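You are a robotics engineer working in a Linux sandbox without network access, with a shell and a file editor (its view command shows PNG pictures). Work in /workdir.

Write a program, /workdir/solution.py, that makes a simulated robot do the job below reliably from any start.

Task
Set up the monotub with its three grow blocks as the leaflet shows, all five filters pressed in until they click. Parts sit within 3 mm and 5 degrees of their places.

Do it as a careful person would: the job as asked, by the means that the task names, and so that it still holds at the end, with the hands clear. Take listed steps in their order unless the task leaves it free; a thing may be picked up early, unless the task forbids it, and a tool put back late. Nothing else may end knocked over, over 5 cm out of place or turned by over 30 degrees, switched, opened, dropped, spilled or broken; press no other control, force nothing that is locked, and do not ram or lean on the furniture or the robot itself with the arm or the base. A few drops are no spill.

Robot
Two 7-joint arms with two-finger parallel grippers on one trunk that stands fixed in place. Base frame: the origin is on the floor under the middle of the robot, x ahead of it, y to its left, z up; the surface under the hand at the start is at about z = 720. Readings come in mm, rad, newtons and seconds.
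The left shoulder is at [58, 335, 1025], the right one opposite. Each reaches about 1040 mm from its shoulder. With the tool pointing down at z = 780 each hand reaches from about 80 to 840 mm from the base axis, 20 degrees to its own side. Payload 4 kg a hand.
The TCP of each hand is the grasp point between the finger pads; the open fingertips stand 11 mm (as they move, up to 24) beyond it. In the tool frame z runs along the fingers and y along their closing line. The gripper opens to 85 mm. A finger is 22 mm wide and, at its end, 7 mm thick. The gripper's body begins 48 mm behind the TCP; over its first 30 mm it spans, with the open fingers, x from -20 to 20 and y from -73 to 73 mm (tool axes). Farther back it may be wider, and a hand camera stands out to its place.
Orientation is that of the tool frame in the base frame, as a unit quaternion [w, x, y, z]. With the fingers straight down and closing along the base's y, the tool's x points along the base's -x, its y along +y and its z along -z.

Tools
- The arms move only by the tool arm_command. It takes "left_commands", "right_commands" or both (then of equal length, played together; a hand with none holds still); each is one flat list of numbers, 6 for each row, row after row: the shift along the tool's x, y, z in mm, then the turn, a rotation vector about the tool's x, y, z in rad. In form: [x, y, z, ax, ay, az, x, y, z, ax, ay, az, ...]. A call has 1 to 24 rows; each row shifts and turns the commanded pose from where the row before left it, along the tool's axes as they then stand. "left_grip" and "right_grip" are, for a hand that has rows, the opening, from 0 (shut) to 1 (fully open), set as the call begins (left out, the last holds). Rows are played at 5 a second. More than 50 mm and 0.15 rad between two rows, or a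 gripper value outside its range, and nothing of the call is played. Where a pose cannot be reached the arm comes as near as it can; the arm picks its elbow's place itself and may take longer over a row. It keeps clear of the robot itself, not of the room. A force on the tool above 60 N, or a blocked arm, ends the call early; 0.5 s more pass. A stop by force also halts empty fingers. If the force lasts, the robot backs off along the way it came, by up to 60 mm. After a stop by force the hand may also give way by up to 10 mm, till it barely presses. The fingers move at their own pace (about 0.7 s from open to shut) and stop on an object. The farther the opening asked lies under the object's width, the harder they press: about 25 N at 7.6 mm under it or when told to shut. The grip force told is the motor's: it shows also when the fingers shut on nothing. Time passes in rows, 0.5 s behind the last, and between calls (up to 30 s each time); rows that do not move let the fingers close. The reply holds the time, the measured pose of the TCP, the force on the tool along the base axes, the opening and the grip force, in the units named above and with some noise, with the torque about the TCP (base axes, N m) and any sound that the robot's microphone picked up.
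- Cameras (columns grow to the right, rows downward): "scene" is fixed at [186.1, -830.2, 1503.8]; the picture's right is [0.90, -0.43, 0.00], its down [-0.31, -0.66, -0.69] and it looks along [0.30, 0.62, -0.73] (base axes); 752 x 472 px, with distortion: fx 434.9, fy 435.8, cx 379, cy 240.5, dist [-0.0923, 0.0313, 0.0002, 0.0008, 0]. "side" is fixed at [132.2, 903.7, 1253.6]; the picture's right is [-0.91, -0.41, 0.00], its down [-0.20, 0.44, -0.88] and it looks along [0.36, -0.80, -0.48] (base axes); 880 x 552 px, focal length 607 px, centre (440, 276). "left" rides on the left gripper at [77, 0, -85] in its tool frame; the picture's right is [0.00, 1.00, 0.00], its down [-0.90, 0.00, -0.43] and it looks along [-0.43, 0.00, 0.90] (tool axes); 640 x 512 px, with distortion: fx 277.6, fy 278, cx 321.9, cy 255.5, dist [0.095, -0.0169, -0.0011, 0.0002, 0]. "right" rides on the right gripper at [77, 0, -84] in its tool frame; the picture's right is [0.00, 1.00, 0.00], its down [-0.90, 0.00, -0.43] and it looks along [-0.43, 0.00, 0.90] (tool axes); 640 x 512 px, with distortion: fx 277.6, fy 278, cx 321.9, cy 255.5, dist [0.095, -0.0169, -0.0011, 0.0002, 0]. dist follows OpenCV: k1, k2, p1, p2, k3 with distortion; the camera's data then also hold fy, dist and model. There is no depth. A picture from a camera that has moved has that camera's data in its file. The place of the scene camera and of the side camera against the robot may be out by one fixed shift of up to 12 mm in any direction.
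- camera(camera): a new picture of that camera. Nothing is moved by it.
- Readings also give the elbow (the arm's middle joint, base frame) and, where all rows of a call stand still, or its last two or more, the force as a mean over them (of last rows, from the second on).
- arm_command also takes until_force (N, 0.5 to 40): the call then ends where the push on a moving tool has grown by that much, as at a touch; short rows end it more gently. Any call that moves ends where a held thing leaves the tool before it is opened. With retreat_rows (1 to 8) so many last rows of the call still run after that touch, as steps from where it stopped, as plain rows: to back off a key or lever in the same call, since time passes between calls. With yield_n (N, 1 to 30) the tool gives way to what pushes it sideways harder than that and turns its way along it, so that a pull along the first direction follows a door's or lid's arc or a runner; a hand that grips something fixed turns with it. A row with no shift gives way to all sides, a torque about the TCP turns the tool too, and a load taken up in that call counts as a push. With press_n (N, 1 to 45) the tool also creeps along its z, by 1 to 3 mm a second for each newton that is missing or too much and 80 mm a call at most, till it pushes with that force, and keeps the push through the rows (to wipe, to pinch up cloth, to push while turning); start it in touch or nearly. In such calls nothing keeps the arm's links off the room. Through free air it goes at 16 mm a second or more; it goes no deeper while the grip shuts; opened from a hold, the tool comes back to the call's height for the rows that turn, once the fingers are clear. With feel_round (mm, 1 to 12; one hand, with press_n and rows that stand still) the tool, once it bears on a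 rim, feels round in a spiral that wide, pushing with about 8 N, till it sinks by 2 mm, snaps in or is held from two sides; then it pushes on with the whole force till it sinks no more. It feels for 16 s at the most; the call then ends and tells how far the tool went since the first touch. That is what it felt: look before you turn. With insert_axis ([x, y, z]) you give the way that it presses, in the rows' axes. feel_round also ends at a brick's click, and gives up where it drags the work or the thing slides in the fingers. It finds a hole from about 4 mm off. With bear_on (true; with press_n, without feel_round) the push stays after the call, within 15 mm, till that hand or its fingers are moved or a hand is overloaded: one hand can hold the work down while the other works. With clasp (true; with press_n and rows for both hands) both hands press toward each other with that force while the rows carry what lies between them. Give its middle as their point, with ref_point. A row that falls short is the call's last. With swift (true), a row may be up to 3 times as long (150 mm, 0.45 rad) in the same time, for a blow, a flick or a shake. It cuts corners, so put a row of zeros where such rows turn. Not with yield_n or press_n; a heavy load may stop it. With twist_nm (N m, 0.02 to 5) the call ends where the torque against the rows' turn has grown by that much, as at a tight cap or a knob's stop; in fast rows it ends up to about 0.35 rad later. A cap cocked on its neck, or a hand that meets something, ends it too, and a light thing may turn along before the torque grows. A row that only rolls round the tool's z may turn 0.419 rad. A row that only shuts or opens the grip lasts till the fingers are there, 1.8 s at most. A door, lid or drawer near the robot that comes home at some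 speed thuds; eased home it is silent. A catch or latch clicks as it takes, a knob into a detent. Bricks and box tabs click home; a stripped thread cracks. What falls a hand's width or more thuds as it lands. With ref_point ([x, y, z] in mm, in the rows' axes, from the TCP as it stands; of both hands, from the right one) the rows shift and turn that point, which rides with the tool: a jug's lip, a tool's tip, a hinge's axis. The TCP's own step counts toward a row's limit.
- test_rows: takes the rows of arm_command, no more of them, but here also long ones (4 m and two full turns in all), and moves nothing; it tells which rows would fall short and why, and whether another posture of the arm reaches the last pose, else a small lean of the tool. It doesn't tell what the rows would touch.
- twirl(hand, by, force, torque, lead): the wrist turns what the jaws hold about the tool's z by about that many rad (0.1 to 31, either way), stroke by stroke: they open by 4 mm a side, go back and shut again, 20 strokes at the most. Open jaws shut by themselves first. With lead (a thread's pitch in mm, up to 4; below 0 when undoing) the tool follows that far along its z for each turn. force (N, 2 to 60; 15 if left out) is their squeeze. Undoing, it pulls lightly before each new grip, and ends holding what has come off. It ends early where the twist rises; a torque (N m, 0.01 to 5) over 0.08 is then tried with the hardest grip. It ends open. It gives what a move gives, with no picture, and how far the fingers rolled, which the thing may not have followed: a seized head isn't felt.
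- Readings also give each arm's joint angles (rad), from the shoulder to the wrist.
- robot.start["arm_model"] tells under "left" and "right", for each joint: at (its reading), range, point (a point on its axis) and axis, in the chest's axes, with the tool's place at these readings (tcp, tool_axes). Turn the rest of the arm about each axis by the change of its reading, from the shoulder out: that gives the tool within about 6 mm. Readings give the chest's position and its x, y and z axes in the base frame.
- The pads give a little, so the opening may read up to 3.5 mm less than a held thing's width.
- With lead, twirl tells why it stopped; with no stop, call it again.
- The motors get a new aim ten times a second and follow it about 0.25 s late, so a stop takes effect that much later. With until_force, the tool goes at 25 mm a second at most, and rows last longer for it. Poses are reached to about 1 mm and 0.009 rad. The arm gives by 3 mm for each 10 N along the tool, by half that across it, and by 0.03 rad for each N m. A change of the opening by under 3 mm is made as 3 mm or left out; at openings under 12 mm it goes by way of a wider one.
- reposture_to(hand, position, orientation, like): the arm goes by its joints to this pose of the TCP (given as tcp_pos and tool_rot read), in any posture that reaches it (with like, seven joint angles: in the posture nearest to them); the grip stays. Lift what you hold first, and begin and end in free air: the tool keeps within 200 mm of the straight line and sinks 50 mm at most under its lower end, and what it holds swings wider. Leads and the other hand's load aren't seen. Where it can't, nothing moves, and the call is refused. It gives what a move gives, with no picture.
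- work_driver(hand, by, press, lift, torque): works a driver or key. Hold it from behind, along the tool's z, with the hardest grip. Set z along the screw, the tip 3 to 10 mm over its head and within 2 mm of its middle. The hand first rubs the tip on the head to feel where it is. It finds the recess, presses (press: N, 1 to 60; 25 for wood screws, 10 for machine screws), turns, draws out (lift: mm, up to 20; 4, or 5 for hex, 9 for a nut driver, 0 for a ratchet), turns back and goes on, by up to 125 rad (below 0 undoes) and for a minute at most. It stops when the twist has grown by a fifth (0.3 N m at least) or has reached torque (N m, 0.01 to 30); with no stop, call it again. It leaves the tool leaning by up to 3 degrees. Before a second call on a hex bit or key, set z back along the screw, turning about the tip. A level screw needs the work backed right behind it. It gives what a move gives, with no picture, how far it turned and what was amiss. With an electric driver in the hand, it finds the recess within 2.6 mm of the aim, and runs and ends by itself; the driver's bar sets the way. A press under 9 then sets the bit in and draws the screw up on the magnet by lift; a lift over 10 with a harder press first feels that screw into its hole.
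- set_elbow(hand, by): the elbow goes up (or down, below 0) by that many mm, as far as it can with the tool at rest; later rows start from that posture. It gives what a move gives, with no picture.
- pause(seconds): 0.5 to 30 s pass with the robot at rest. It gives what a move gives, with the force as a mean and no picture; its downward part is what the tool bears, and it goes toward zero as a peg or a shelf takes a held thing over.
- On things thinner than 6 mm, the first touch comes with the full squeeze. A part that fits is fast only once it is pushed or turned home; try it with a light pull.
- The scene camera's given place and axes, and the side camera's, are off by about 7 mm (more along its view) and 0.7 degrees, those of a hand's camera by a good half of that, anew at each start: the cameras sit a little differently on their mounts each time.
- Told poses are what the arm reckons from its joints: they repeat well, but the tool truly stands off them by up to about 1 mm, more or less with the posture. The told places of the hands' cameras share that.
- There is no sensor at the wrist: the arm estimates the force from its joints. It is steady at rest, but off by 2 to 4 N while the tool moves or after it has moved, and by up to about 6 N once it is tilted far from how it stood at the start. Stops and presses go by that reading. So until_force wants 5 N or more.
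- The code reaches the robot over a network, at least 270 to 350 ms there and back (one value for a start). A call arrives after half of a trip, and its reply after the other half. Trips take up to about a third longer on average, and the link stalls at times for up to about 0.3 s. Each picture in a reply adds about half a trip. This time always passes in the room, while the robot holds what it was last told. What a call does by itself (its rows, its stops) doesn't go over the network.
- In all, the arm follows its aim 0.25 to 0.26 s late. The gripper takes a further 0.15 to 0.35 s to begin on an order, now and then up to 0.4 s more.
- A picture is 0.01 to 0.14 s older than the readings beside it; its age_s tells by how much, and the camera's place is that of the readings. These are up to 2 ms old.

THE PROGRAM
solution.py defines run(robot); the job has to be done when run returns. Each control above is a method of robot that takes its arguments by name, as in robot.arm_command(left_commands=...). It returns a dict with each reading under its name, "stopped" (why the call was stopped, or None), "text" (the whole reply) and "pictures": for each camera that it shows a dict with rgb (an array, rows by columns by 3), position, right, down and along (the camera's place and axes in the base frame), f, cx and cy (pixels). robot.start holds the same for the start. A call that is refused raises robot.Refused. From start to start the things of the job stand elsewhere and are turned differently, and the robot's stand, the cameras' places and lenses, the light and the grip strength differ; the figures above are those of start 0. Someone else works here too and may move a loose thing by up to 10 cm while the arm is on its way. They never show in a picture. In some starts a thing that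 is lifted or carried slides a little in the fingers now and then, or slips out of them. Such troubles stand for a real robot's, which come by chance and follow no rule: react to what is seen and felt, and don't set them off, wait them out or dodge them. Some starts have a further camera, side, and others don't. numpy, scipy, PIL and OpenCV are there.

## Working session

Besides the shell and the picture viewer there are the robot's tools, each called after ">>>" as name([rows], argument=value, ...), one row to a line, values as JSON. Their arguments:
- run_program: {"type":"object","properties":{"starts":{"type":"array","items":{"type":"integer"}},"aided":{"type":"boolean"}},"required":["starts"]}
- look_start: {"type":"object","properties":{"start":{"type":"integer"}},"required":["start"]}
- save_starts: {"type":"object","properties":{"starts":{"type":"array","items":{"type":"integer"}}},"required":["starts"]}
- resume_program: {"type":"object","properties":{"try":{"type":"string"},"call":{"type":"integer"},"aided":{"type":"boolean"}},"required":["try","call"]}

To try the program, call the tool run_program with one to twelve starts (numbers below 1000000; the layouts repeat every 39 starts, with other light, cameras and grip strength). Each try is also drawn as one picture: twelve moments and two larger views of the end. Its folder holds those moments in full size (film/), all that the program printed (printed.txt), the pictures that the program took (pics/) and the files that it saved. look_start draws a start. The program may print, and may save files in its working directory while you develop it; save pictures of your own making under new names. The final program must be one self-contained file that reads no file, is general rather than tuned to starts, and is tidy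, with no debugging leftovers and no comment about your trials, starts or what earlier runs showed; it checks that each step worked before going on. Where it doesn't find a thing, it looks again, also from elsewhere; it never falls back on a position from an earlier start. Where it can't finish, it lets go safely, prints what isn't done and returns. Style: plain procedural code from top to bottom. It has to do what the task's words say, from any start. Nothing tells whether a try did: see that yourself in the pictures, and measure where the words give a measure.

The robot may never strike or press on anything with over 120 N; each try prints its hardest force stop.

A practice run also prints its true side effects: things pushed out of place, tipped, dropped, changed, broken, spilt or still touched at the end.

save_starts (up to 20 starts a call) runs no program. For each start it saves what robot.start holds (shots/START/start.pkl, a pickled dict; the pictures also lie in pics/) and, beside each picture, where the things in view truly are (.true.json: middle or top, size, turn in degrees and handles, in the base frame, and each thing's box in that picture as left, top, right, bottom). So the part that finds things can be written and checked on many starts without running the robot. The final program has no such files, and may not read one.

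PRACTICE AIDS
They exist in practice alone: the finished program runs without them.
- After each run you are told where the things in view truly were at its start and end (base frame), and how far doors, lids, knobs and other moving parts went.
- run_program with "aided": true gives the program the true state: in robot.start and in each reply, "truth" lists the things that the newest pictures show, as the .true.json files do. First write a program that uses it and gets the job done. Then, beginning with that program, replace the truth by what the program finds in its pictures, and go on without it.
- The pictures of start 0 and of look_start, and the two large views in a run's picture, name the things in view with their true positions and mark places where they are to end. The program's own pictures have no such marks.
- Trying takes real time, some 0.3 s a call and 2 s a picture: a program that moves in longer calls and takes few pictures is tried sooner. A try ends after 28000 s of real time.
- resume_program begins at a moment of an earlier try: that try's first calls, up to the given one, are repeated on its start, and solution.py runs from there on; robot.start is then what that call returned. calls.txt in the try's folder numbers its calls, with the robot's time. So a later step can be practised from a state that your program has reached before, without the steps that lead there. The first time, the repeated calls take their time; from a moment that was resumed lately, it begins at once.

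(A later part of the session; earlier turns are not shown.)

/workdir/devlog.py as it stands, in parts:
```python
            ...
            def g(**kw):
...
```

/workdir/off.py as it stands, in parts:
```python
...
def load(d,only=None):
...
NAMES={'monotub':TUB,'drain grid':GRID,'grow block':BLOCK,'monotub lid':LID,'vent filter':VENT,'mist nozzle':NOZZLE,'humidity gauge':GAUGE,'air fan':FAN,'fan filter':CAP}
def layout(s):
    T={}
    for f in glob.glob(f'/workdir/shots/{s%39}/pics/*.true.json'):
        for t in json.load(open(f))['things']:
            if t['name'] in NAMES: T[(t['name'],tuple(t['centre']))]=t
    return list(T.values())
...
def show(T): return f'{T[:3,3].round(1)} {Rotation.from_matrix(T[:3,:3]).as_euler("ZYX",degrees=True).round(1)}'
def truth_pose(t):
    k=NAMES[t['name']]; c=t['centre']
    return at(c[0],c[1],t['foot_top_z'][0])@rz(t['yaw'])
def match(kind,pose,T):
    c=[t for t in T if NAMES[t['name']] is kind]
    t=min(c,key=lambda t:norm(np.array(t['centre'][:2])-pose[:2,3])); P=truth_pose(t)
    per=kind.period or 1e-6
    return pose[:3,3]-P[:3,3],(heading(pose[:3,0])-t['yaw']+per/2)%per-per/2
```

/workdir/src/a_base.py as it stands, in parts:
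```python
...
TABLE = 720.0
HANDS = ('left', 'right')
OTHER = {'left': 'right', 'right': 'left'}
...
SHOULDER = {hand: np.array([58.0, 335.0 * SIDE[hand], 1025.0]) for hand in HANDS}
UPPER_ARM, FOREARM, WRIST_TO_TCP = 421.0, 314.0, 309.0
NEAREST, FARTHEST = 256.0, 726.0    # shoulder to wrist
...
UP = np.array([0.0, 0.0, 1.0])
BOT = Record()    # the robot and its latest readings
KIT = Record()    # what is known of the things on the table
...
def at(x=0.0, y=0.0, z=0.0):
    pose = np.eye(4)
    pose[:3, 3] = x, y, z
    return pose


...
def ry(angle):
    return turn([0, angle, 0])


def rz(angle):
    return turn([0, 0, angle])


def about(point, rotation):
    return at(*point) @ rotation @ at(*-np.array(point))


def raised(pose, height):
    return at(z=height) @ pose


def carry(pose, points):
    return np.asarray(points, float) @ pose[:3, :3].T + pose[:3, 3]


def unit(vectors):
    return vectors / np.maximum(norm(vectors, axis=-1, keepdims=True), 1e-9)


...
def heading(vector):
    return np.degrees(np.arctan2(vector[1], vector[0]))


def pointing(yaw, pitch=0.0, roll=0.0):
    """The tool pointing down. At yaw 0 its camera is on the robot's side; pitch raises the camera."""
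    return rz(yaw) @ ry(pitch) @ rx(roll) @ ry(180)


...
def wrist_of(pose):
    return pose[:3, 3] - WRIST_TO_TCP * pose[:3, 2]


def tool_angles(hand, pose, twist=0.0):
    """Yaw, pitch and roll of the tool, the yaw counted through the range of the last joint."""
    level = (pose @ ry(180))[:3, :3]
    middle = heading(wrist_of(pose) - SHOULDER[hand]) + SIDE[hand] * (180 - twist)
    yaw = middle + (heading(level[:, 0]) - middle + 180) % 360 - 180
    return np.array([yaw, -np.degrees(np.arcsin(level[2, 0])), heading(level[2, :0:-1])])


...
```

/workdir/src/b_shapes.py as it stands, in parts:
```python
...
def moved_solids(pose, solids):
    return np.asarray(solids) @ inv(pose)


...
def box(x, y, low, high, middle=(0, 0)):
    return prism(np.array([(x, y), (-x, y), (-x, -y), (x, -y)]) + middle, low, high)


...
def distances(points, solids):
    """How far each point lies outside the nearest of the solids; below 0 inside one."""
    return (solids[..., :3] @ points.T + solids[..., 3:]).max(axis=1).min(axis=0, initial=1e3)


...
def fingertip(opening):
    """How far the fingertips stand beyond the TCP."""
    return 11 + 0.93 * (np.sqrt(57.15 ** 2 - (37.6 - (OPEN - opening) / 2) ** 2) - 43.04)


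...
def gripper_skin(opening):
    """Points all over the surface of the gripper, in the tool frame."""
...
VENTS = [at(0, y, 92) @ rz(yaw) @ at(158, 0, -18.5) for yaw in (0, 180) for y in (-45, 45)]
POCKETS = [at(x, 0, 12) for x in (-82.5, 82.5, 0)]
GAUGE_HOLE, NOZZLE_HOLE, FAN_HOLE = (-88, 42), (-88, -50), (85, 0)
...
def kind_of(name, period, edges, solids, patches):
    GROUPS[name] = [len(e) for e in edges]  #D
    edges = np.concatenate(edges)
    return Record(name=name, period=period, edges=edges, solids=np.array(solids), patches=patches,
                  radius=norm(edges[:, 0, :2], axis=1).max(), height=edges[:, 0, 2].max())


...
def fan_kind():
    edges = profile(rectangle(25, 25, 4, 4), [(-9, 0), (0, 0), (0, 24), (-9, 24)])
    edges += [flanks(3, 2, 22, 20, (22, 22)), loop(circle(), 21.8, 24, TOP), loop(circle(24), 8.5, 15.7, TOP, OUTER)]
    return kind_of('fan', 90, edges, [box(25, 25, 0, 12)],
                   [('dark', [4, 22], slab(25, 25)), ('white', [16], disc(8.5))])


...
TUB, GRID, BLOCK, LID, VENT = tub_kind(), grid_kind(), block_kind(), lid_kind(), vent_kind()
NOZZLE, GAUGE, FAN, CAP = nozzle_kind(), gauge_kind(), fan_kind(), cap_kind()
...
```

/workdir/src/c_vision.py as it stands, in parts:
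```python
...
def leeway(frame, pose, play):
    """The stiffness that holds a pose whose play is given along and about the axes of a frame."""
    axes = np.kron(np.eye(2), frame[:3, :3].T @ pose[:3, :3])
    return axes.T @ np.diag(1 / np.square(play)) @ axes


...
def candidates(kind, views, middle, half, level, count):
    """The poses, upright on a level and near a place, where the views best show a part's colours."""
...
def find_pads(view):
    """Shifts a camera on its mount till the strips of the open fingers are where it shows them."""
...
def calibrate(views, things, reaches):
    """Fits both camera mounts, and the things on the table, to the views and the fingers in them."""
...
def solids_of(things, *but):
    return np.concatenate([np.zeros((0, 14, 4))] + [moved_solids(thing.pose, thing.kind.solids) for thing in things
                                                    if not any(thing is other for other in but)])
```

```bash
cd /workdir; cat > tmp/t2.py <<'E'
import sys; sys.path.insert(0,'/workdir')
from off import *
allres={}
for s in map(int,sys.argv[1:]):
    views,log=load(f'runs/010_start{s}'); T=layout(s)
    for v in views[:2]: find_pads(v)
    calibrate(views,[],(3,2,2,1.5))
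    things=[]
    for kind,n in ((LID,1),(TUB,1),(GRID,1),(BLOCK,3),(NOZZLE,1),(GAUGE,1),(FAN,1),(CAP,1),(VENT,4)):
        C=candidates(kind,views,(620,-40),(360,780),TABLE,2*n+1); R=[]
        for pose,sc in C:
            for yaw in (range(0,360,45) if kind is VENT else [0]):
                p=pose@rz(yaw)
                r=fit(kind,p,views,solids_of(things),leeway(p,p,[10,10,.01,.005,.005,10])); r.score=sc; r.kind=kind; R.append(r)
        R.sort(key=lambda r:-(r.share+r.score))
        got=[]
        for r in R:
            if len(got)<n and all(norm(r.pose[:2,3]-g.pose[:2,3])>25 for g in got): got.append(r)
        things+=got
        if kind is BLOCK: calibrate(views,things,(4,3,2,2,1.5))
    calibrate(views,things,(3,2,2,1.5,1.5))
    print('start',s,[show(inv(MOUNT)@BOT.mount[h]) for h in HANDS])
    out=[]
    for t in things:
        r=fit(t.kind,t.pose,views,solids_of(things,t),leeway(t.pose,t.pose,[10,10,.01,.005,.005,10]))
        d,a=match(t.kind,r.pose,T); out.append(f'{t.kind.name[:9]} {t.score:.2f}/{r.share:.2f} ({d[0]:.1f},{d[1]:.1f},{a:.1f})')
    print('  ','; '.join(out))
    pickle.dump((BOT.mount,[(t.kind.name,t.pose) for t in things]),open(f'tmp/fit{s}.pkl','wb'))
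E
python3 tmp/t2.py 39 40 41 42 43 44 > tmp/o1 & python3 tmp/t2.py 45 46 47 48 49 50 > tmp/o2; wait; cat tmp/o1 tmp/o2
```

```text
start 39 ['[0.2 4.3 6.2] [ 0.1 -0.4 -0.2]', '[-0.7 -3.1  3.1] [-0.1  0.3 -0.4]']
   lid 0.77/0.87 (-0.4,-0.3,0.4); tub 0.42/0.79 (0.5,0.6,-0.1); drain gri 0.82/0.58 (1.2,0.1,-0.2); grow bloc 0.79/0.94 (1.8,1.5,-0.4); grow bloc 0.71/0.92 (1.0,1.8,0.4); grow bloc 0.70/0.92 (1.4,1.6,0.0); mist nozz 0.67/0.67 (-1.5,0.6,-0.0); humidity  0.51/0.97 (-0.6,1.2,-0.0); fan 0.68/0.76 (-0.2,0.4,-0.7); fan filte 0.72/0.75 (-0.4,1.8,-0.0); vent filt 0.72/0.88 (-0.7,0.7,-61.8); vent filt 0.56/0.88 (-0.1,0.5,-61.8)
start 40 ['[ 2.3  1.  -7.8] [ 0.1  0.1 -0.2]', '[-1.  -1.8 -1.6] [-0.3  0.3 -0.3]']
   lid 0.79/0.89 (-0.1,-0.6,-0.3); tub 0.44/0.85 (0.1,0.1,0.0); drain gri 0.85/0.73 (0.2,0.6,0.1); grow bloc 0.65/0.96 (-1.2,0.0,-0.1); grow bloc 0.77/0.92 (-0.6,0.5,0.6); grow bloc 0.68/0.91 (-1.0,0.4,-0.2); mist nozz 0.70/0.87 (-0.6,0.4,-0.0); humidity  0.74/0.94 (-0.0,-0.1,0.0); fan 0.50/0.86 (-0.4,-0.4,-0.3); fan filte 0.74/0.86 (-0.8,0.1,-0.0); vent filt 0.66/0.92 (0.0,-0.8,-62.3); vent filt 0.66/0.90 (-0.4,-0.6,-62.2)
start 41 ['[-2.2 -1.  -1.3] [-0.2  0.2 -0.1]', '[-2.7  0.3  3.4] [-0.1 -0.5  0.2]']
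   lid 0.77/0.88 (0.3,-0.1,0.1); tub 0.46/0.86 (0.7,0.0,0.2); drain gri 0.79/0.70 (1.1,-1.6,-0.3); grow bloc 0.72/0.90 (1.0,-0.8,0.1); grow bloc 0.61/0.85 (1.6,-0.8,-0.1); grow bloc 0.47/0.92 (1.2,-1.4,-0.2); mist nozz 0.77/0.76 (0.4,0.3,-0.0); humidity  0.67/0.87 (0.8,-0.3,-0.0); fan 0.63/0.77 (0.2,0.1,0.7); fan filte 0.80/0.91 (0.8,0.4,0.0); vent filt 0.72/0.93 (0.8,-0.2,-61.9); vent filt 0.71/0.95 (0.9,0.1,118.0); vent filt 0.71/0.93 (0.1,-0.2,-61.9)
start 42 ['[ 1.  -1.1 -1.9] [ 0.3  0.3 -0.2]', '[4.  3.3 9.6] [-0.2  0.4 -0.1]']
   lid 0.76/0.85 (0.5,-0.3,0.5); tub 0.49/0.78 (0.2,0.3,0.4); drain gri 0.80/0.61 (-2.0,-0.2,-0.3); grow bloc 0.81/0.93 (-0.2,-0.2,0.4); grow bloc 0.60/0.95 (-0.6,0.1,0.5); grow bloc 0.68/0.79 (-0.4,0.5,0.2); mist nozz 0.74/0.72 (0.2,0.5,-0.0); humidity  0.72/0.94 (0.1,0.3,0.0); fan 0.61/0.63 (0.2,0.7,-0.5); fan filte 0.77/0.82 (0.4,-0.2,0.0); vent filt 0.73/0.89 (0.7,-0.8,-61.2); vent filt 0.68/0.93 (-0.0,-0.6,-61.3); vent filt 0.65/0.88 (0.5,-0.2,117.8); vent filt 0.64/0.89 (0.4,0.5,117.3)
start 43 ['[-0.9  1.8 -3.9] [-0.3 -0.1  0.1]', '[ 0.7 -1.3  0.5] [-0.  -0.2  0.1]']
   lid 0.75/0.90 (-0.3,0.6,-0.4); tub 0.51/0.82 (-0.1,0.5,0.3); drain gri 0.86/0.67 (-0.8,0.4,0.8); grow bloc 0.72/0.92 (-0.7,0.2,0.2); grow bloc 0.67/0.92 (-1.8,0.0,0.6); grow bloc 0.63/0.90 (-1.9,0.6,0.1); mist nozz 0.68/0.69 (-0.7,0.2,0.0); humidity  0.71/0.90 (-0.4,0.2,-0.0); fan 0.71/0.91 (-0.2,0.6,0.1); fan filte 0.76/0.95 (-0.2,0.3,0.0); vent filt 0.62/0.83 (-0.6,0.2,117.6); vent filt 0.50/0.92 (0.2,0.1,-61.9); vent filt 0.51/0.90 (-0.1,-0.2,-62.5); vent filt 0.47/0.90 (-0.4,0.2,117.4)
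start 44 ['[ 3.8 -0.5 -9.2] [ 0.1 -0.4 -0.3]', '[5.  3.1 4.9] [-0.   0.1 -0.2]']
   lid 0.75/0.87 (-0.1,0.1,0.1); tub 0.50/0.78 (-0.0,0.2,0.4); drain gri 0.81/0.60 (0.3,-0.4,-0.0); grow bloc 0.56/0.89 (0.4,0.4,-0.5); grow bloc 0.62/0.82 (-0.2,0.8,0.4); grow bloc 0.67/0.93 (0.0,0.0,-0.4); mist nozz 0.68/0.68 (0.4,-0.6,-0.0); humidity  0.64/0.94 (0.2,-0.2,0.0); fan 0.66/0.83 (0.5,-0.0,-0.0); fan filte 0.65/0.81 (0.4,-0.2,0.0); vent filt 0.72/0.91 (-0.1,-0.5,-61.8); vent filt 0.71/0.93 (0.2,0.0,-62.2); vent filt 0.65/0.91 (-0.5,0.4,119.0)
start 45 ['[2.3 1.3 4.4] [-0.1 -0.3  0.2]', '[ 1.1 -1.5 -0.4] [ 0.2 -0.2 -0. ]']
   lid 0.74/0.86 (-0.2,-1.1,-0.1); tub 0.43/0.83 (-0.2,-0.8,0.1); drain gri 0.82/0.78 (-1.9,-1.6,0.1); grow bloc 0.76/0.96 (-0.3,-0.1,0.2); grow bloc 0.65/0.95 (-0.7,-0.5,-0.1); grow bloc 0.68/0.92 (-0.3,-0.6,-0.4); mist nozz 0.64/0.89 (0.0,-1.6,-0.0); humidity  0.69/0.96 (-0.2,-1.3,0.0); fan 0.79/0.80 (-0.8,-0.6,-0.2); fan filte 0.77/0.86 (-0.5,-1.3,0.0); vent filt 0.69/0.97 (-0.4,-0.5,117.7); vent filt 0.72/0.88 (-0.7,-0.4,118.2); vent filt 0.67/0.92 (-0.2,-1.9,-62.0)
start 46 ['[ 1.9  4.4 -1.4] [-0.2 -0.3  0. ]', '[-0.   0.1  1.7] [-0.2  0.4 -0.7]']
   lid 0.78/0.84 (0.2,-0.8,-0.1); tub 0.55/0.81 (-0.3,-0.0,-0.1); drain gri 0.82/0.77 (-0.2,-1.3,-0.1); grow bloc 0.71/0.95 (-0.3,-1.0,-0.1); grow bloc 0.63/0.95 (-0.5,-0.8,0.1); grow bloc 0.44/0.91 (-0.3,-1.0,0.4); mist nozz 0.34/0.52 (0.8,-1.1,0.0); humidity  0.69/0.95 (-0.6,-0.9,0.0); fan 0.73/0.71 (-0.1,0.1,0.0); fan filte 0.63/0.63 (0.5,-0.0,-0.0); vent filt 0.75/0.89 (-0.4,-0.9,-61.7); vent filt 0.55/0.92 (-0.5,-0.0,117.6); vent filt 0.56/0.89 (-0.4,-0.7,-60.9); vent filt 0.58/0.86 (0.0,-0.3,117.7)
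start 47 ['[3.8 3.  4.7] [ 0.1 -0.3  0.1]', '[ 0.4  0.8 -2.3] [ 0.   0.5 -0.2]']
   lid 0.80/0.91 (-0.9,-0.5,-0.3); tub 0.50/0.83 (-0.1,-0.1,-0.3); drain gri 0.82/0.67 (-1.1,-1.2,0.2); grow bloc 0.66/0.94 (-0.6,1.1,-0.1); grow bloc 0.69/0.87 (-0.0,1.2,-0.1); grow bloc 0.57/0.93 (-0.9,0.3,0.5); mist nozz 0.67/0.61 (-2.2,-1.4,0.0); humidity  0.75/0.94 (-1.1,-0.2,0.0); fan 0.67/0.78 (-0.6,-0.3,-0.0); fan filte 0.81/0.95 (-0.4,-0.1,-0.0); vent filt 0.69/0.91 (-0.8,-0.8,-62.7); vent filt 0.64/0.88 (0.3,0.3,117.7); vent filt 0.63/0.87 (-0.3,-1.2,-61.4)
start 48 ['[ 0.2 -0.2  2. ] [ 0.3  0.1 -0.1]', '[ 1.8 -2.2 -8.1] [ 0.  -0.1  0.3]']
   lid 0.76/0.92 (-0.0,0.3,-0.1); tub 0.48/0.82 (-0.2,0.4,0.0); drain gri 0.81/0.67 (-0.2,-0.7,-0.6); grow bloc 0.73/0.94 (-0.1,0.1,-0.1); grow bloc 0.70/0.94 (-0.3,0.1,-0.3); grow bloc 0.70/0.86 (-0.8,0.1,-0.2); mist nozz 0.74/0.86 (-0.7,-0.3,-0.0); humidity  0.69/0.87 (-0.9,-0.4,-0.0); fan 0.72/0.73 (-0.7,-0.2,0.2); fan filte 0.74/0.87 (-0.1,0.3,0.0); vent filt 0.73/0.91 (0.0,-0.4,-62.2); vent filt 0.69/0.89 (-0.2,-0.7,-62.5)
start 49 ['[-1.2 -1.7  5.6] [ 0.2 -0.2 -0. ]', '[-2.7 -0.5  1. ] [0.1 0.2 0.1]']
   lid 0.82/0.89 (0.3,-0.4,-0.4); tub 0.44/0.76 (0.1,-0.3,0.0); drain gri 0.84/0.57 (0.5,-0.3,0.2); grow bloc 0.71/0.95 (-0.3,0.2,0.3); grow bloc 0.61/0.90 (0.2,0.4,-0.5); grow bloc 0.58/0.92 (-0.3,-0.3,-0.0); mist nozz 0.74/0.71 (-0.3,-0.6,-0.0); humidity  0.67/0.92 (0.3,-0.7,0.0); fan 0.76/0.75 (-0.1,-0.5,0.4); fan filte 0.76/0.83 (-0.0,0.1,-0.0); vent filt 0.69/0.92 (0.3,-1.1,-61.8); vent filt 0.66/0.87 (-0.3,-1.0,-61.7); vent filt 0.57/0.90 (0.2,0.5,117.5)
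start 50 ['[0.3 0.5 0.7] [-0.1 -0.4 -0.4]', '[-2.6 -2.1 -0.6] [ 0.1  0.2 -0. ]']
   lid 0.73/0.92 (-0.5,1.8,0.3); tub 0.60/0.77 (-0.6,1.4,0.4); drain gri 0.81/0.70 (-0.4,1.1,0.1); grow bloc 0.73/0.87 (-0.6,0.1,-0.3); grow bloc 0.65/0.89 (-0.0,0.3,0.0); grow bloc 0.50/0.89 (-1.2,0.5,0.2); mist nozz 0.78/0.84 (-0.2,1.2,-0.0); humidity  0.70/0.95 (-0.4,1.3,-0.0); fan 0.67/0.84 (0.5,1.8,-0.4); fan filte 0.76/0.91 (-0.1,1.0,0.0); vent filt 0.76/0.94 (-0.1,0.6,-61.7); vent filt 0.60/0.88 (0.1,1.0,117.6); vent filt 0.58/0.87 (0.0,1.3,-62.1)
```

```bash
cd /workdir; python3 - <<'E'
import pickle,glob,re,collections
c=collections.Counter(); keys=set()
for f in glob.glob('runs/00*/log.pkl'):
    for name,kw,r in pickle.load(open(f,'rb')):
        keys|=set(r)
        if r.get('stopped'): c[re.sub(r'[\d.]+','#',str(r['stopped']))]+=1
        if 'refused' in r: c['REF '+r['refused']]+=1
        if 'heard' in r.get('text',''): ex=r['text']; exk=kw
        if name=='arm_command' and r['pictures']: c['pics '+str(list(r['pictures']))]+=1
print(c); print(keys); print(exk); print(ex)
E
cat lib0.py | head -120; cat runs/009_start0/solution.py | sed -n '/^def run/,$p' | head -120
```

```text
Counter({"stopped in row # (right hand): the force on the tool changed by as much as was asked; the commanded pose now lies on the row's line, as far along as the tool got": 5, "stopped in row # (left hand): the force on the tool changed by as much as was asked; the commanded pose now lies on the row's line, as far along as the tool got": 4})
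{'text', 'chest axes', 't', "left joints allow a turn about the tool's z of", 'right_grip_width', 'left_tcp_pos', 'left_grip_width', 'truth', 'left_grip_force', 'right_tcp_pos', 'right_joint angles', 'stopped in row 1 (right hand)', 'stopped', 'right_grip_force', 'left_torque', 'chest position', 'stopped in row 5 (left hand)', 'right_tool_rot', 'arm_model', 'left_mean force', 'stopped in row 1 (left hand)', 'every row is in reach', 'taken', "right joints allow a turn about the tool's z of", 'left_contact_force', 'heard', 'pictures', 'left_elbow', 'right_torque', 'right_mean force', 'right_elbow', 'left_tool_rot', 'left_joint angles', 'right_contact_force', 'right hand would fall short'}
{'right_commands': [0.0, 0.0, 1.5, 0.0, 0.0, 0.0, 0.0, 0.0, 0.0, 0.0, 0.0, 0.0]}
t: 363.3
left_tcp_pos: [399.2, 379.4, 1000.0]
left_tool_rot: [0.0, 1.0, -0.001, -0.001]
left_contact_force: [1.0, 0.3, 0.9]
left_torque: [-0.04, 0.18, 0.05]
left_grip_width: 85.1
left_grip_force: 0.1
left_joint angles: [0.077, 0.136, 0.258, 1.871, -0.038, 1.141, 0.195]
left_elbow: [119.0, 331.1, 1441.2]
right_tcp_pos: [448.9, -81.8, 899.0]
right_tool_rot: [0.001, 0.001, 1.0, 0.0]
right_contact_force: [-0.8, -1.7, 20.0]
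right_torque: [-0.21, 0.35, 0.04]
right_grip_width: 48.7
right_grip_force: 24.7
right_joint angles: [-0.063, 0.787, -1.093, 1.658, 0.75, 1.173, 1.922]
right_elbow: [353.1, -357.1, 1326.0]
right joints allow a turn about the tool's z of: [6.283, -1.396]
chest position: [-0.2, 0.1, 1024.8]
chest axes: [[1.0, 0.0, 0.0003], [0.0, 1.0, 0.0], [-0.0003, 0.0, 1.0]]
heard: snap
import numpy as np, cv2, pickle
from scipy.spatial.transform import Rotation as Rot
np.set_printoptions(precision=3,suppress=True,linewidth=200)
def q2R(q):
    return Rot.from_quat([q[1],q[2],q[3],q[0]]).as_matrix()
DOWN=np.diag([-1.,1,-1])
def Rz(a): return Rot.from_euler('z',a,degrees=True).as_matrix()
def Ry(a): return Rot.from_euler('y',a,degrees=True).as_matrix()
def Rx(a): return Rot.from_euler('x',a,degrees=True).as_matrix()
def ori(o):  # yaw, pitch (camera raised), roll
    return Rz(o[0])@Ry(o[1])@Rx(o[2])@DOWN
S={}
LOG=open('log.txt','w',buffering=1)
def say(*a): print(*a,file=LOG)
def init(robot):
    S['r']=robot; S['last']=robot.start
    for h in ('left','right'):
        p,R=pose(h); e=Rot.from_matrix(R@DOWN.T).as_euler('ZYX',degrees=True)
        if h=='left' and e[0]<-30: e[0]+=360
        if h=='right' and e[0]>30: e[0]-=360
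        S[h]=[p,R,e]
def pose(h):
    l=S['last']; return np.array(l[h+'_tcp_pos'],float), q2R(l[h+'_tool_rot'])
def rows_for(h,ways,step=45,turn=0.14):
    p0,R0,o0=S[h]; rows=[]
    for p1,o1 in ways:
        p1=np.array(p1,float); o1=np.array(o1,float)
        n=max(1,int(np.ceil(max(np.linalg.norm(p1-p0)/step,np.radians(np.linalg.norm(o1-o0))*1.03/turn))))
        for i in range(1,n+1):
            R=ori(o0+(o1-o0)*i/n)
            rows.append(list(R0.T@(p1-p0)/n)+list(Rot.from_matrix(R0.T@R).as_rotvec()))
            R0=R
        p0,o0=p1,o1
    return rows,[p0,R0,o0]
def go(h,*ways,step=45,turn=0.14,grip=None,still=0,quiet=False,**kw):
    rows,end=rows_for(h,ways,step,turn)
    rows+=[[0]*6]*still
    if grip is not None: kw[h+'_grip']=grip
    for i in range(0,len(rows),24):
        r=S['r'].arm_command(**{h+'_commands':[float(v) for row in rows[i:i+24] for v in row]},**kw)
        S['last']=r
        if r['stopped']:
            break
    p1,R1=pose(h)
    if not quiet:
        extra=[l for l in r['text'].split('\n') if l.split(':')[0] not in ('t','chest position','chest axes') and not l.startswith(('left_','right_','left j','right j'))]
        print(h[0],'to',np.round(end[0],1),'err',np.round(p1-end[0],1),'F',r[h+'_contact_force'],'w',r[h+'_grip_width'],r[h+'_grip_force'],'t',r['t'],[e[:26]+'~'+e[26:][:50] if e.startswith('stopped') else e for e in extra] or '',file=LOG)
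    S[h]=end if not r['stopped'] else [p1,R1,end[2]]
    return r
def by(h,d,**kw):
    return go(h,(S[h][0]+d,S[h][2]),**kw)
def grip(h,g,**kw):
    return by(h,np.zeros(3),grip=g,**kw)
def cam(h):
    return S['r'].camera(camera=h)
def pause(s):
    r=S['r'].pause(seconds=s); S['last']=r; return r
def eye(target,dist,o):
    R=ori(o)
    return np.array(target)-dist*(R@np.array([-.43,0,.9026]))-R@np.array([77,0,-85.]),o
def truth(name,r=None):
    T=(r or S['r'].start)['truth']
    return [t for t in T if t['name']==name]
def run(robot):
    init(robot)
    S['left'][2]=np.array([270,0,0.]); S['right'][2]=np.array([-180,0,0.])
    go('left',([400,380,1000],[180,0,0]),grip=1)
    h='right'
    grip(h,0.3); by(h,[0,0,120],grip=0.5)
    r=now('monotub'); tub=truth('monotub',r)[0]; c=np.array(tub['centre'][:2]+[0.])
    o=np.array([-4,0,0.]); P=np.array([629,-335,739+tip(14)])
    go(h,(P+[0,0,150],o),still=2); cam(h)
    go(h,(P+[0,0,40],o)); go(h,(P,o),until_force=8); grip(h,0); cam(h)
    by(h,[0,0,180],still=3); cam(h); pause(1); say(S['last']['right_contact_force'],S['last']['right_torque']); now('monotub lid')
    o=np.array([0,0,0.]); P=c+[0,0,840+19+tip(14)]
    go(h,(P+[0,0,60],o),still=3); cam(h); cam('side'); now('monotub lid')
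    go(h,(P+[0,0,16],o),still=2); cam(h)
    go(h,(P-[0,0,6],o),until_force=8); now('monotub lid','monotub'); cam(h)
    for d in ([1,0,0],[0,1,0]):
        for s in (1,-1):
            go(h,(P+s*4*np.array(d),o),still=2)
    go(h,(P,o),still=2)
    grip(h,0.5); by(h,[0,0,110],grip=1); cam(h); r=now('monotub lid','monotub')
    lid=truth('monotub lid',r)[0]; L=np.array(lid['centre'])-[0,0,20]; RL=Rz(lid['yaw'])
    for name,xy,w,ztip,yaw,loc,zb in (('mist nozzle',(386,-586),30,17,0,(-88,-50),5),('humidity gauge',(316,-377),50,12,-90,(-88,42),6),('air fan',(421,-381),50,11,-13,(85,0),14),('fan filter',(405,-496),50,5,-30,(85,0),33)):
        o=np.array([yaw,0,0.]); P=np.array([*xy,720+ztip+tip(w)])
        go(h,(P+[0,0,220],o),grip=1); go(h,(P+[0,0,70],o),still=2); cam(h)
        go(h,(P+[0,0,35],o),grip=(w+20)/85); go(h,(P,o),until_force=8); grip(h,(w-12)/85); by(h,[0,0,240],still=2); cam(h); now(name)
        o=np.array([lid['yaw']+90,0,0.]); P=L+RL@[*loc,zb+ztip+tip(w)]
        go(h,(P+[0,0,60],o),still=2); cam(h)
        go(h,(P+[0,0,20],o),still=2); cam(h); now(name)
        go(h,(P-[0,0,8],o),until_force=7); cam(h); now(name)
        if name=='fan filter':
            for k in range(8):
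                r=by(h,[0,0,-1.5],still=1)
                if 'heard' in r['text']: break
        grip(h,(w+16)/85); by(h,[0,0,80],grip=1); cam(h); now(name,'monotub lid')
    for y in (0,-90,-180):
        go(h,eye(L,200,np.array([y,20,0.])),still=2); cam(h)
    cam('side')


# ---- development logging (not part of the final program) ----
_run = run
def run(robot):
    import pickle, traceback, time
    log = []
    def strip(r):
        d = {k: v for k, v in r.items() if k != 'pictures'}
        d['pictures'] = {c: {a: b for a, b in p.items() if a != 'rgb'} for c, p in r.get('pictures', {}).items()}
        return d
    class W:
        Refused = robot.Refused
        start = robot.start
        def __getattr__(self, name):
            f = getattr(robot, name)
            def g(**kw):
                try:
                    r = f(**kw)
                except robot.Refused as e:
                    log.append((name, kw, {'refused': str(e), 'pictures': {}}))
                    raise
                log.append((name, kw, strip(r)))
                if r.get('truth'): globals()['TRUTH'] = r['truth']
                globals()['NCALL'] = len(log) - 1
                return r
            return g
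    log.append(('start', {}, strip(robot.start)))
    globals()['TRUTH'] = robot.start.get('truth')
    globals()['NCALL'] = 0
    try:
        _run(W())
    except Exception:
        print(traceback.format_exc())
    finally:
        print('cpu', round(time.process_time(), 1), 'calls', len(log) - 1)
        pickle.dump(log, open('log.pkl', 'wb'))
```

```bash
cd /workdir; python3 - <<'E'
p='src/b_shapes.py'; s=open(p).read()
s=s.replace("""    return kind_of('fan', 90, edges, [box(25, 25, 0, 12)],
""","""    walls = [moved_solids(rz(yaw), box(1.5, 25, 12, 24, (23.5, 0))) for yaw in (0, 90, 180, 270)]
    return kind_of('fan', 90, edges, [box(25, 25, 0, 12)] + walls,
""")
open(p,'w').write(s)
E
cat > src/d_plan.py <<'E'
# ---------------------------------------------------------------- planning
# Each way of doing a thing has a cost, which is infinite where it cannot be done.

def grips_of(width, tips, spot, yaws, pitches, rolls=(0,)):
    """The tool poses on a part that put the fingertips at a height, with the same poses askew.

    A thin fin may be taken askew, to reach farther: it comes straight as the fingers shut.
    """
    ways = []
    for yaw, pitch in [(yaw, pitch) for yaw in yaws for pitch in pitches]:
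        tip = at(*spot, tips + 11 * abs(np.sin(np.radians(pitch))))
        back = at(z=-fingertip(width))
        takes = [((roll / 5) ** 2, raised(tip, abs(roll) / 7) @ pointing(yaw, pitch, roll) @ back) for roll in rolls]
        ways.append(Record(cost=(pitch / 15) ** 2, tool=tip @ pointing(yaw, pitch) @ back, takes=takes))
    return ways


# For each kind: its width between the pads, the openings to take it and to let it go, and its grips.
HANDLING = {kind.name: Record(width=width, wide=wide, loose=loose, grips=grips_of(width, *grips))
            for kind, width, wide, loose, *grips in [
                (GRID, 6, 30, 22, 21.5, (41.4, 0), (90, -90), range(9, 28, 3), range(-24, 25, 4)),
                (BLOCK, 55, 72, 61, 37, (0, 0), (90,), range(-10, 31, 5)),
                (LID, 14, 40, 34, 18.5, (0, 0), (90, -90), range(-15, 41, 5)),
                (VENT, 37, 52, 50, 4, (7, 0), (180,), range(-15, 21, 5)),
                (NOZZLE, 30, 50, 46, 17, (0, 0), (0,), range(-15, 31, 5)),
                (GAUGE, 50, 68, 66, 12.5, (0, 0), (0,), range(-10, 21, 5)),
                (FAN, 50, 68, 66, 11, (0, 0), (0,), range(-10, 21, 5)),
                (CAP, 49, 68, 66, 7, (0, 0), (0,), range(-10, 21, 5))]}


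def likenesses(kind):
    """The turns that leave a part as it is."""
    return [rz(yaw) for yaw in range(0, 360, kind.period or 15)]


def strain(hand, *poses):
    """How awkward the worst of these tool poses is for an arm."""
    worst = 0
    for pose in poses:
        line = wrist_of(pose) - SHOULDER[hand]
        twist = abs((heading(pose[:3, 0]) - heading(line) + 180) % 360 - 180)
        if not NEAREST < norm(line) < FARTHEST or twist > 150:
            return np.inf
        worst = max(worst, (max(norm(line) - 680, 320 - norm(line), 0) / 25) ** 2 + (max(twist - 90, 0) / 30) ** 2)
    return worst


def tightness(tool, opening, solids, room=8):
    """The cost of the gripper coming nearer to the solids than it should."""
    solids = solids[(solids @ (tool @ [20, 0, -70, 1])).max(axis=1) < 140]
    gap = distances(carry(tool, gripper_skin(opening)), solids).min() if len(solids) else room
    return np.inf if gap < 1 else (max(room - gap, 0) / 2) ** 2


def arm_points(hand, pose):
    """Points along the forearm and the gripper, with the elbow up."""
    line = wrist_of(pose) - SHOULDER[hand]
    along = min((UPPER_ARM ** 2 - FOREARM ** 2 + line @ line) / (2 * norm(line)), UPPER_ARM)
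    upward = unit(UP - unit(line) * unit(line)[2])
    elbow = SHOULDER[hand] + along * unit(line) + np.sqrt(UPPER_ARM ** 2 - along ** 2) * upward
    return np.r_[np.linspace(elbow, wrist_of(pose), 8), np.linspace(wrist_of(pose), pose[:3, 3], 8),
                 carry(pose, [(65, 0, -100)])]


def crowding(hand, pose, other):
    """The cost of an arm coming near the other one, whose tool is at the pose other."""
    gap = norm(arm_points(hand, pose)[:, None] - arm_points(OTHER[hand], other), axis=2).min()
    return np.inf if gap < 125 else (max(220 - gap, 0) / 30) ** 2


def cheapest(ways, further):
    """Of ways that have a cost the one that costs least with its further cost added, or None."""
    best = None
    for way in sorted(ways, key=lambda way: way.cost):
        if way.cost >= (best.cost if best else np.inf):
            break
        way.cost += further(way)
        if way.cost < (best.cost if best else np.inf):
            best = way
    return best


def plan_take(hand, thing, pose, grip):
    """The best way to take a thing at a pose with a grip."""
    solids = solids_of(KIT.things, thing)
    ways = [Record(cost=cost + strain(hand, pose @ like @ tool, raised(pose @ like @ tool, 30)), like=like, tool=tool)
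            for like in likenesses(thing.kind) for cost, tool in grip.takes]
    return cheapest(ways, lambda way: tightness(pose @ way.like @ way.tool, HANDLING[thing.kind.name].wide, solids))


def plan_brace(hand, vent, pusher):
    """The best way for a hand to pinch the wall across from a vent while the other pushes there."""
    wall = KIT.tub.pose @ rz(heading(vent[:3, 0]))
    ways = []
    for x, y, yaw, cost in [(-143.5, y, yaw, 0) for y in (0, vent[1, 3] * vent[0, 0]) for yaw in (90, -90)]:
        for pitch in range(-20, 41, 10):
            tool = wall @ at(x, y, 130 - 25 + 11 * abs(np.sin(np.radians(pitch)))) @ pointing(yaw, pitch) @ at(z=-24)
            ways.append(Record(cost=cost + (pitch / 15) ** 2 + strain(hand, tool, raised(tool, 40)),
                               tool=inv(KIT.tub.pose) @ tool))
    solids = solids_of(KIT.things, KIT.tub)
    return cheapest(ways, lambda way: crowding(hand, KIT.tub.pose @ way.tool, pusher)
                    + tightness(KIT.tub.pose @ way.tool, 25, solids))


def plan_put(hand, thing, seats, grip):
    """The best way to bring a thing, with the tool at grip on it, to one of some seats."""
    solids = solids_of(KIT.things, thing)
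    ways = []
    for seat in seats:
        for like in likenesses(thing.kind):
            local = seat.local @ seat.lean @ like
            tool = seat.base.pose @ local @ grip
            ways.append(Record(cost=seat.cost + strain(hand, tool, raised(tool, seat.entry)), seat=seat, local=local))

    def further(way):
        tool = way.seat.base.pose @ way.local @ grip
        cost = tightness(tool, HANDLING[thing.kind.name].loose, solids, 6)
        if thing.kind is VENT and way.seat.base is KIT.tub:
            way.brace = plan_brace(OTHER[hand], way.seat.local, tool)
            cost += way.brace.cost if way.brace else np.inf
        return cost
    return cheapest(ways, further)


def plan_move(thing, pose, seats, hands=HANDS):
    """The best way to bring a thing from a pose to one of some seats with one grip."""
    def further(way):
        way.take = plan_take(way.hand, thing, pose, way.grip)
        way.put = way.take and plan_put(way.hand, thing, seats, way.grip.tool)
        return way.take.cost + way.put.cost if way.put else np.inf
    return cheapest([Record(cost=grip.cost, hand=hand, grip=grip, thing=thing) for hand in hands
                     for grip in HANDLING[thing.kind.name].grips], further)


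def seat_of(base, local, entry, cost=0.0, lean=np.eye(4)):
    """A place on a base, which a part comes down to from the height entry, leaning if need be."""
    return Record(base=base, local=local, entry=entry, cost=cost, lean=lean)
E
cat > tmp/t3.py <<'E'
import sys; sys.path.insert(0,'/workdir')
from off import *
BOT.skins={}
def things_of(s):
    T=layout(s); th=[Record(kind=NAMES[t['name']],pose=truth_pose(t),placed=False) for t in T]
    tub=[t for t in th if t.kind is TUB][0]
    for t in th:
        if t.kind is VENT:
            t.pose=t.pose@rz(-62)
            if t.pose[:2,0]@(t.pose[:2,3]-tub.pose[:2,3])<0: t.pose=t.pose@rz(180)
    return th,tub
def desc(p):
    if not p: return 'NONE'
    a=tool_angles(p.hand,p.thing.pose@p.take.like@p.take.tool)
    return f'{p.hand[0]} p{a[1]:.0f}'+(f' r{a[2]:.0f}' if abs(a[2])>1 else '')+f' {p.take.cost:.0f}+{p.put.cost:.0f}'
for s in map(int,sys.argv[1:]):
    KIT.things,KIT.tub=things_of(s); tub=KIT.tub; out=[]; t0=time.time()
    def do(kind,seats):
        ps=[plan_move(t,t.pose,seats) for t in KIT.things if t.kind is kind and not t.placed]
        p=min(ps,key=lambda p:p.cost if p else np.inf); out.append(kind.name[:3]+' '+desc(p))
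        t=p.thing if p else [t for t in KIT.things if t.kind is kind and not t.placed][0]
        seat=p.put.seat if p else seats[0]
        t.pose=seat.base.pose@seat.local; t.placed=True
        return t,seat
    grid,_=do(GRID,[seat_of(tub,at(z=4),140)])
    for k,P in enumerate(POCKETS):
        side=np.sign(P[0,3])
        do(BLOCK,[seat_of(grid,at(z=-4)@P,135,(l/4)**2,about((-27.5*side,0,0),ry(-l*side))) for l in ((4,5,6,7,8,9) if side else (0,))])
    seats=[seat_of(tub,v,40) for v in VENTS]
    for k in range(4):
        _,seat=do(VENT,seats); seats=[x for x in seats if x is not seat]
    lid,_=do(LID,[seat_of(tub,at(z=120)@rz(y),30) for y in (0,180)])
    do(NOZZLE,[seat_of(lid,at(*NOZZLE_HOLE,5),30)]); do(GAUGE,[seat_of(lid,at(*GAUGE_HOLE,6),30)])
    fan,_=do(FAN,[seat_of(lid,at(*FAN_HOLE,14),25)]); do(CAP,[seat_of(fan,at(z=18),20)])
    print(s,'|',' | '.join(out),f'{time.time()-t0:.0f}s',flush=True)
E
python3 -c "
from off import *
BOT.skins={}; print(len(gripper_skin(50)))"
export OPENBLAS_NUM_THREADS=1; python3 tmp/t3.py 0 1 2
```

```text
4252
0 | dra l p9 0+0 | gro l p-0 0+3 | gro l p-0 0+3 | gro l p-0 0+0 | ven r p-10 0+0 | ven l p-10 0+0 | ven r p-10 1+0 | ven l p-10 1+0 | lid r p-0 0+0 | mis r p-0 0+0 | hum r p-10 0+0 | fan r p-0 0+0 | fan r p-0 0+0 6s
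1 | dra l p15 0+0 | gro l p-0 0+3 | gro l p-0 0+3 | gro l p-0 0+0 | ven r p-10 0+0 | ven r p-10 0+0 | ven r p-5 0+16 | ven NONE | lid r p-0 0+0 | mis r p-0 0+0 | hum r p-0 0+0 | fan r p-0 0+0 | fan r p-0 0+0 3s
2 | dra l p24 r-4 1+1 | gro l p-0 0+3 | gro l p-0 0+3 | gro l p-0 0+0 | ven r p-15 1+3 | ven r p-10 3+4 | ven NONE | ven NONE | lid r p10 0+0 | mis r p20 0+1 | hum r p15 0+0 | fan r p-0 0+0 | fan r p-0 0+0 2s
```

```bash
cd /workdir; sed -i 's/(VENT, 37, 52, 50, 4, (7, 0)/(VENT, 37, 52, 50, 4, (10, 0)/' src/d_plan.py; cat > tmp/t4.py <<'E'
import sys; sys.path.insert(0,'/workdir')
from off import *
exec(open('/workdir/tmp/t3.py').read().split('for s in map')[0].split('from off import *')[1])
for s in range(39):
    KIT.things,KIT.tub=things_of(s); tub=KIT.tub; out=[]
    t=[t for t in KIT.things if t.kind is VENT][0]
    for v in VENTS:
        o=''
        for h in HANDS:
            c0=min(strain(h,tub.pose@v@g.tool,raised(tub.pose@v@g.tool,40))+tightness(tub.pose@v@g.tool,50,solids_of([tub]),6) for g in HANDLING[VENT.name].grips)
            ps=[plan_put(h,t,[seat_of(tub,v,40)],g.tool) for g in HANDLING[VENT.name].grips]
            c=min(p.cost if p else np.inf for p in ps)
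            o+=f'{h[0]}{c0:.0f}/{c:.0f} '.replace('inf','-')
        out.append(f'{(tub.pose@v)[:2,3].round().astype(int)} '+o)
    print(s,tub.pose[:2,3],round(heading(tub.pose[:2,0])),'|'.join(out),flush=True)
E
export OPENBLAS_NUM_THREADS=1; python3 tmp/t4.py
```

```text
0 [450.   0.] -90 [ 405 -158] l0/- r0/0 |[ 495 -158] l1/- r0/0 |[405 158] l0/0 r0/- |[495 158] l0/0 r1/- 
1 [ 450. -100.] -90 [ 405 -258] l4/- r0/0 |[ 495 -258] l-/- r0/0 |[405  58] l1/1 r0/14 |[495  58] l1/1 r0/15 
2 [592. 101.] 3 [752  64] l-/- r-/- |[747 154] l-/- r-/- |[437  48] l2/12 r2/4 |[432 138] l3/- r1/3 
3 [602. -98.] -161 [ 438 -107] l0/- r-/- |[ 467 -192] l0/- r-/- |[737  -4] l-/- r-/- |[766 -89] l-/- r-/- 
4 [ 459. -216.] 82 [526 -66] l1/1 r0/7 |[436 -53] l1/1 r0/7 |[ 482 -379] l-/- r0/0 |[ 392 -366] l-/- r0/0 
5 [546. -52.] 163 [408  37] l-/- r0/- |[382 -49] l3/3 r0/- |[710 -55] l-/- r-/- |[ 684 -141] l-/- r1/1 
6 [550.  50.] -90 [ 505 -108] l0/- r0/0 |[ 595 -108] l4/- r0/0 |[505 208] l0/0 r6/- |[595 208] l0/0 r-/- 
7 [ 488. -102.] 116 [459  60] l3/3 r0/- |[378  20] l-/- r0/- |[ 598 -224] l-/- r0/0 |[ 517 -264] l-/- r0/0 
8 [594.  55.] -138 [446 -17] l0/- r-/- |[507 -84] l0/- r-/- |[681 194] l0/0 r-/- |[742 127] l-/- r-/- 
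9 [ 500. -100.] -90 [ 455 -258] l-/- r0/0 |[ 545 -258] l-/- r0/0 |[455  58] l1/1 r0/17 |[545  58] l0/0 r0/19 
10 [450.  50.] -90 [ 405 -108] l0/19 r0/0 |[ 495 -108] l0/- r0/0 |[405 208] l0/0 r0/- |[495 208] l0/0 r5/- 
11 [ 577. -108.] 103 [585  56] l1/1 r0/22 |[498  36] l2/2 r0/15 |[ 656 -252] l-/- r0/0 |[ 569 -272] l-/- r0/0 
12 [490. -13.] 87 [543 142] l0/0 r3/- |[453 147] l0/0 r0/- |[ 527 -173] l4/- r0/0 |[ 437 -168] l0/- r0/0 
13 [588.   6.] 39 [739  70] l-/- r-/- |[682 140] l0/0 r-/- |[ 494 -128] l0/- r-/- |[437 -58] l0/- r-/- 
14 [530.  33.] 34 [686  84] l2/2 r-/- |[636 159] l0/0 r-/- |[424 -93] l0/- r-/- |[374 -18] l0/- r-/- 
15 [454. -75.] -102 [ 377 -220] l0/- r0/0 |[ 465 -239] l5/- r0/0 |[443  89] l0/0 r0/13 |[531  70] l0/0 r0/13 
16 [500.   0.] -90 [ 455 -158] l0/- r0/0 |[ 545 -158] l4/- r0/0 |[455 158] l0/0 r0/- |[545 158] l0/0 r4/- 
17 [ 518. -112.] 85 [577  41] l0/0 r0/18 |[487  49] l0/0 r0/16 |[ 549 -273] l-/- r0/0 |[ 459 -265] l-/- r0/0 
18 [479. -22.] -105 [ 395 -163] l0/- r1/1 |[ 482 -186] l1/- r1/1 |[476 142] l0/0 r0/16 |[563 119] l0/0 r3/18 
19 [681. -11.] -62 [ 715 -172] l-/- r1/1 |[ 795 -129] l-/- r-/- |[567 107] l2/3 r1/- |[647 150] l2/2 r-/- 
20 [603. 134.] 1 [762  92] l-/- r-/- |[760 182] l-/- r-/- |[446  86] l3/- r1/5 |[444 176] l-/- r1/5 
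21 [ 550. -150.] -90 [ 505 -308] l-/- r0/0 |[ 595 -308] l-/- r0/0 |[505   8] l1/1 r0/12 |[595   8] l1/1 r0/17 
22 [479. -86.] 0 [ 637 -131] l-/- r0/0 |[637 -41] l4/4 r1/1 |[ 321 -131] l0/0 r3/3 |[321 -41] l1/1 r1/1 
23 [501. -86.] -171 [338 -66] l0/0 r2/3 |[ 352 -155] l0/1 r7/8 |[650 -17] l4/4 r3/4 |[ 664 -106] l-/- r1/2 
24 [570.  43.] 178 [414  93] l3/7 r1/3 |[411   4] l2/4 r1/4 |[729  82] l-/- r-/- |[726  -7] l-/- r-/- 
25 [ 576. -146.] 172 [426 -79] l2/2 r2/- |[ 413 -169] l1/2 r2/- |[ 739 -123] l-/- r-/- |[ 726 -213] l-/- r3/4 
26 [465.  35.] -96 [ 404 -117] l0/- r1/1 |[ 493 -127] l0/- r0/0 |[437 197] l0/0 r1/- |[526 187] l0/0 r5/- 
27 [450. -50.] -90 [ 405 -208] l0/- r0/0 |[ 495 -208] l5/- r0/0 |[405 108] l0/0 r0/19 |[495 108] l0/0 r0/- 
28 [563.   6.] -118 [ 449 -112] l0/- r3/3 |[ 529 -155] l1/- r2/2 |[597 167] l0/0 r-/- |[677 124] l0/0 r-/- 
29 [450.  50.] -90 [ 405 -108] l0/19 r0/0 |[ 495 -108] l0/- r0/0 |[405 208] l0/0 r0/- |[495 208] l0/0 r5/- 
30 [638. -36.] -93 [ 585 -191] l-/- r0/0 |[ 675 -196] l-/- r0/0 |[601 124] l0/0 r-/- |[691 119] l0/0 r-/- 
31 [574. -39.] -108 [ 482 -175] l1/- r1/1 |[ 568 -203] l-/- r1/1 |[580 125] l0/0 r5/- |[666  97] l0/0 r-/- 
32 [550.   0.] -90 [ 505 -158] l1/- r0/0 |[ 595 -158] l-/- r0/0 |[505 158] l0/0 r1/- |[595 158] l0/0 r-/- 
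33 [531. -81.] -62 [ 565 -242] l-/- r0/0 |[ 645 -199] l-/- r0/0 |[417  37] l-/- r0/- |[497  80] l3/3 r0/- 
34 [500.   0.] -90 [ 455 -158] l0/- r0/0 |[ 545 -158] l4/- r0/0 |[455 158] l0/0 r0/- |[545 158] l0/0 r4/- 
35 [520.  27.] -4 [674 -29] l-/- r4/4 |[681  61] l3/4 r-/- |[359  -7] l1/2 r1/1 |[366  83] l2/3 r1/1 
36 [ 589. -111.] 163 [451 -22] l4/4 r1/- |[ 425 -108] l3/3 r1/- |[ 753 -114] l-/- r-/- |[ 727 -200] l-/- r3/4 
37 [ 488. -192.] -17 [ 626 -281] l-/- r0/0 |[ 652 -195] l-/- r0/0 |[ 324 -189] l1/1 r3/- |[ 350 -103] l2/2 r0/11 
38 [ 550. -100.] -90 [ 505 -258] l-/- r0/0 |[ 595 -258] l-/- r0/0 |[505  58] l1/1 r0/19 |[595  58] l0/0 r1/- 
```

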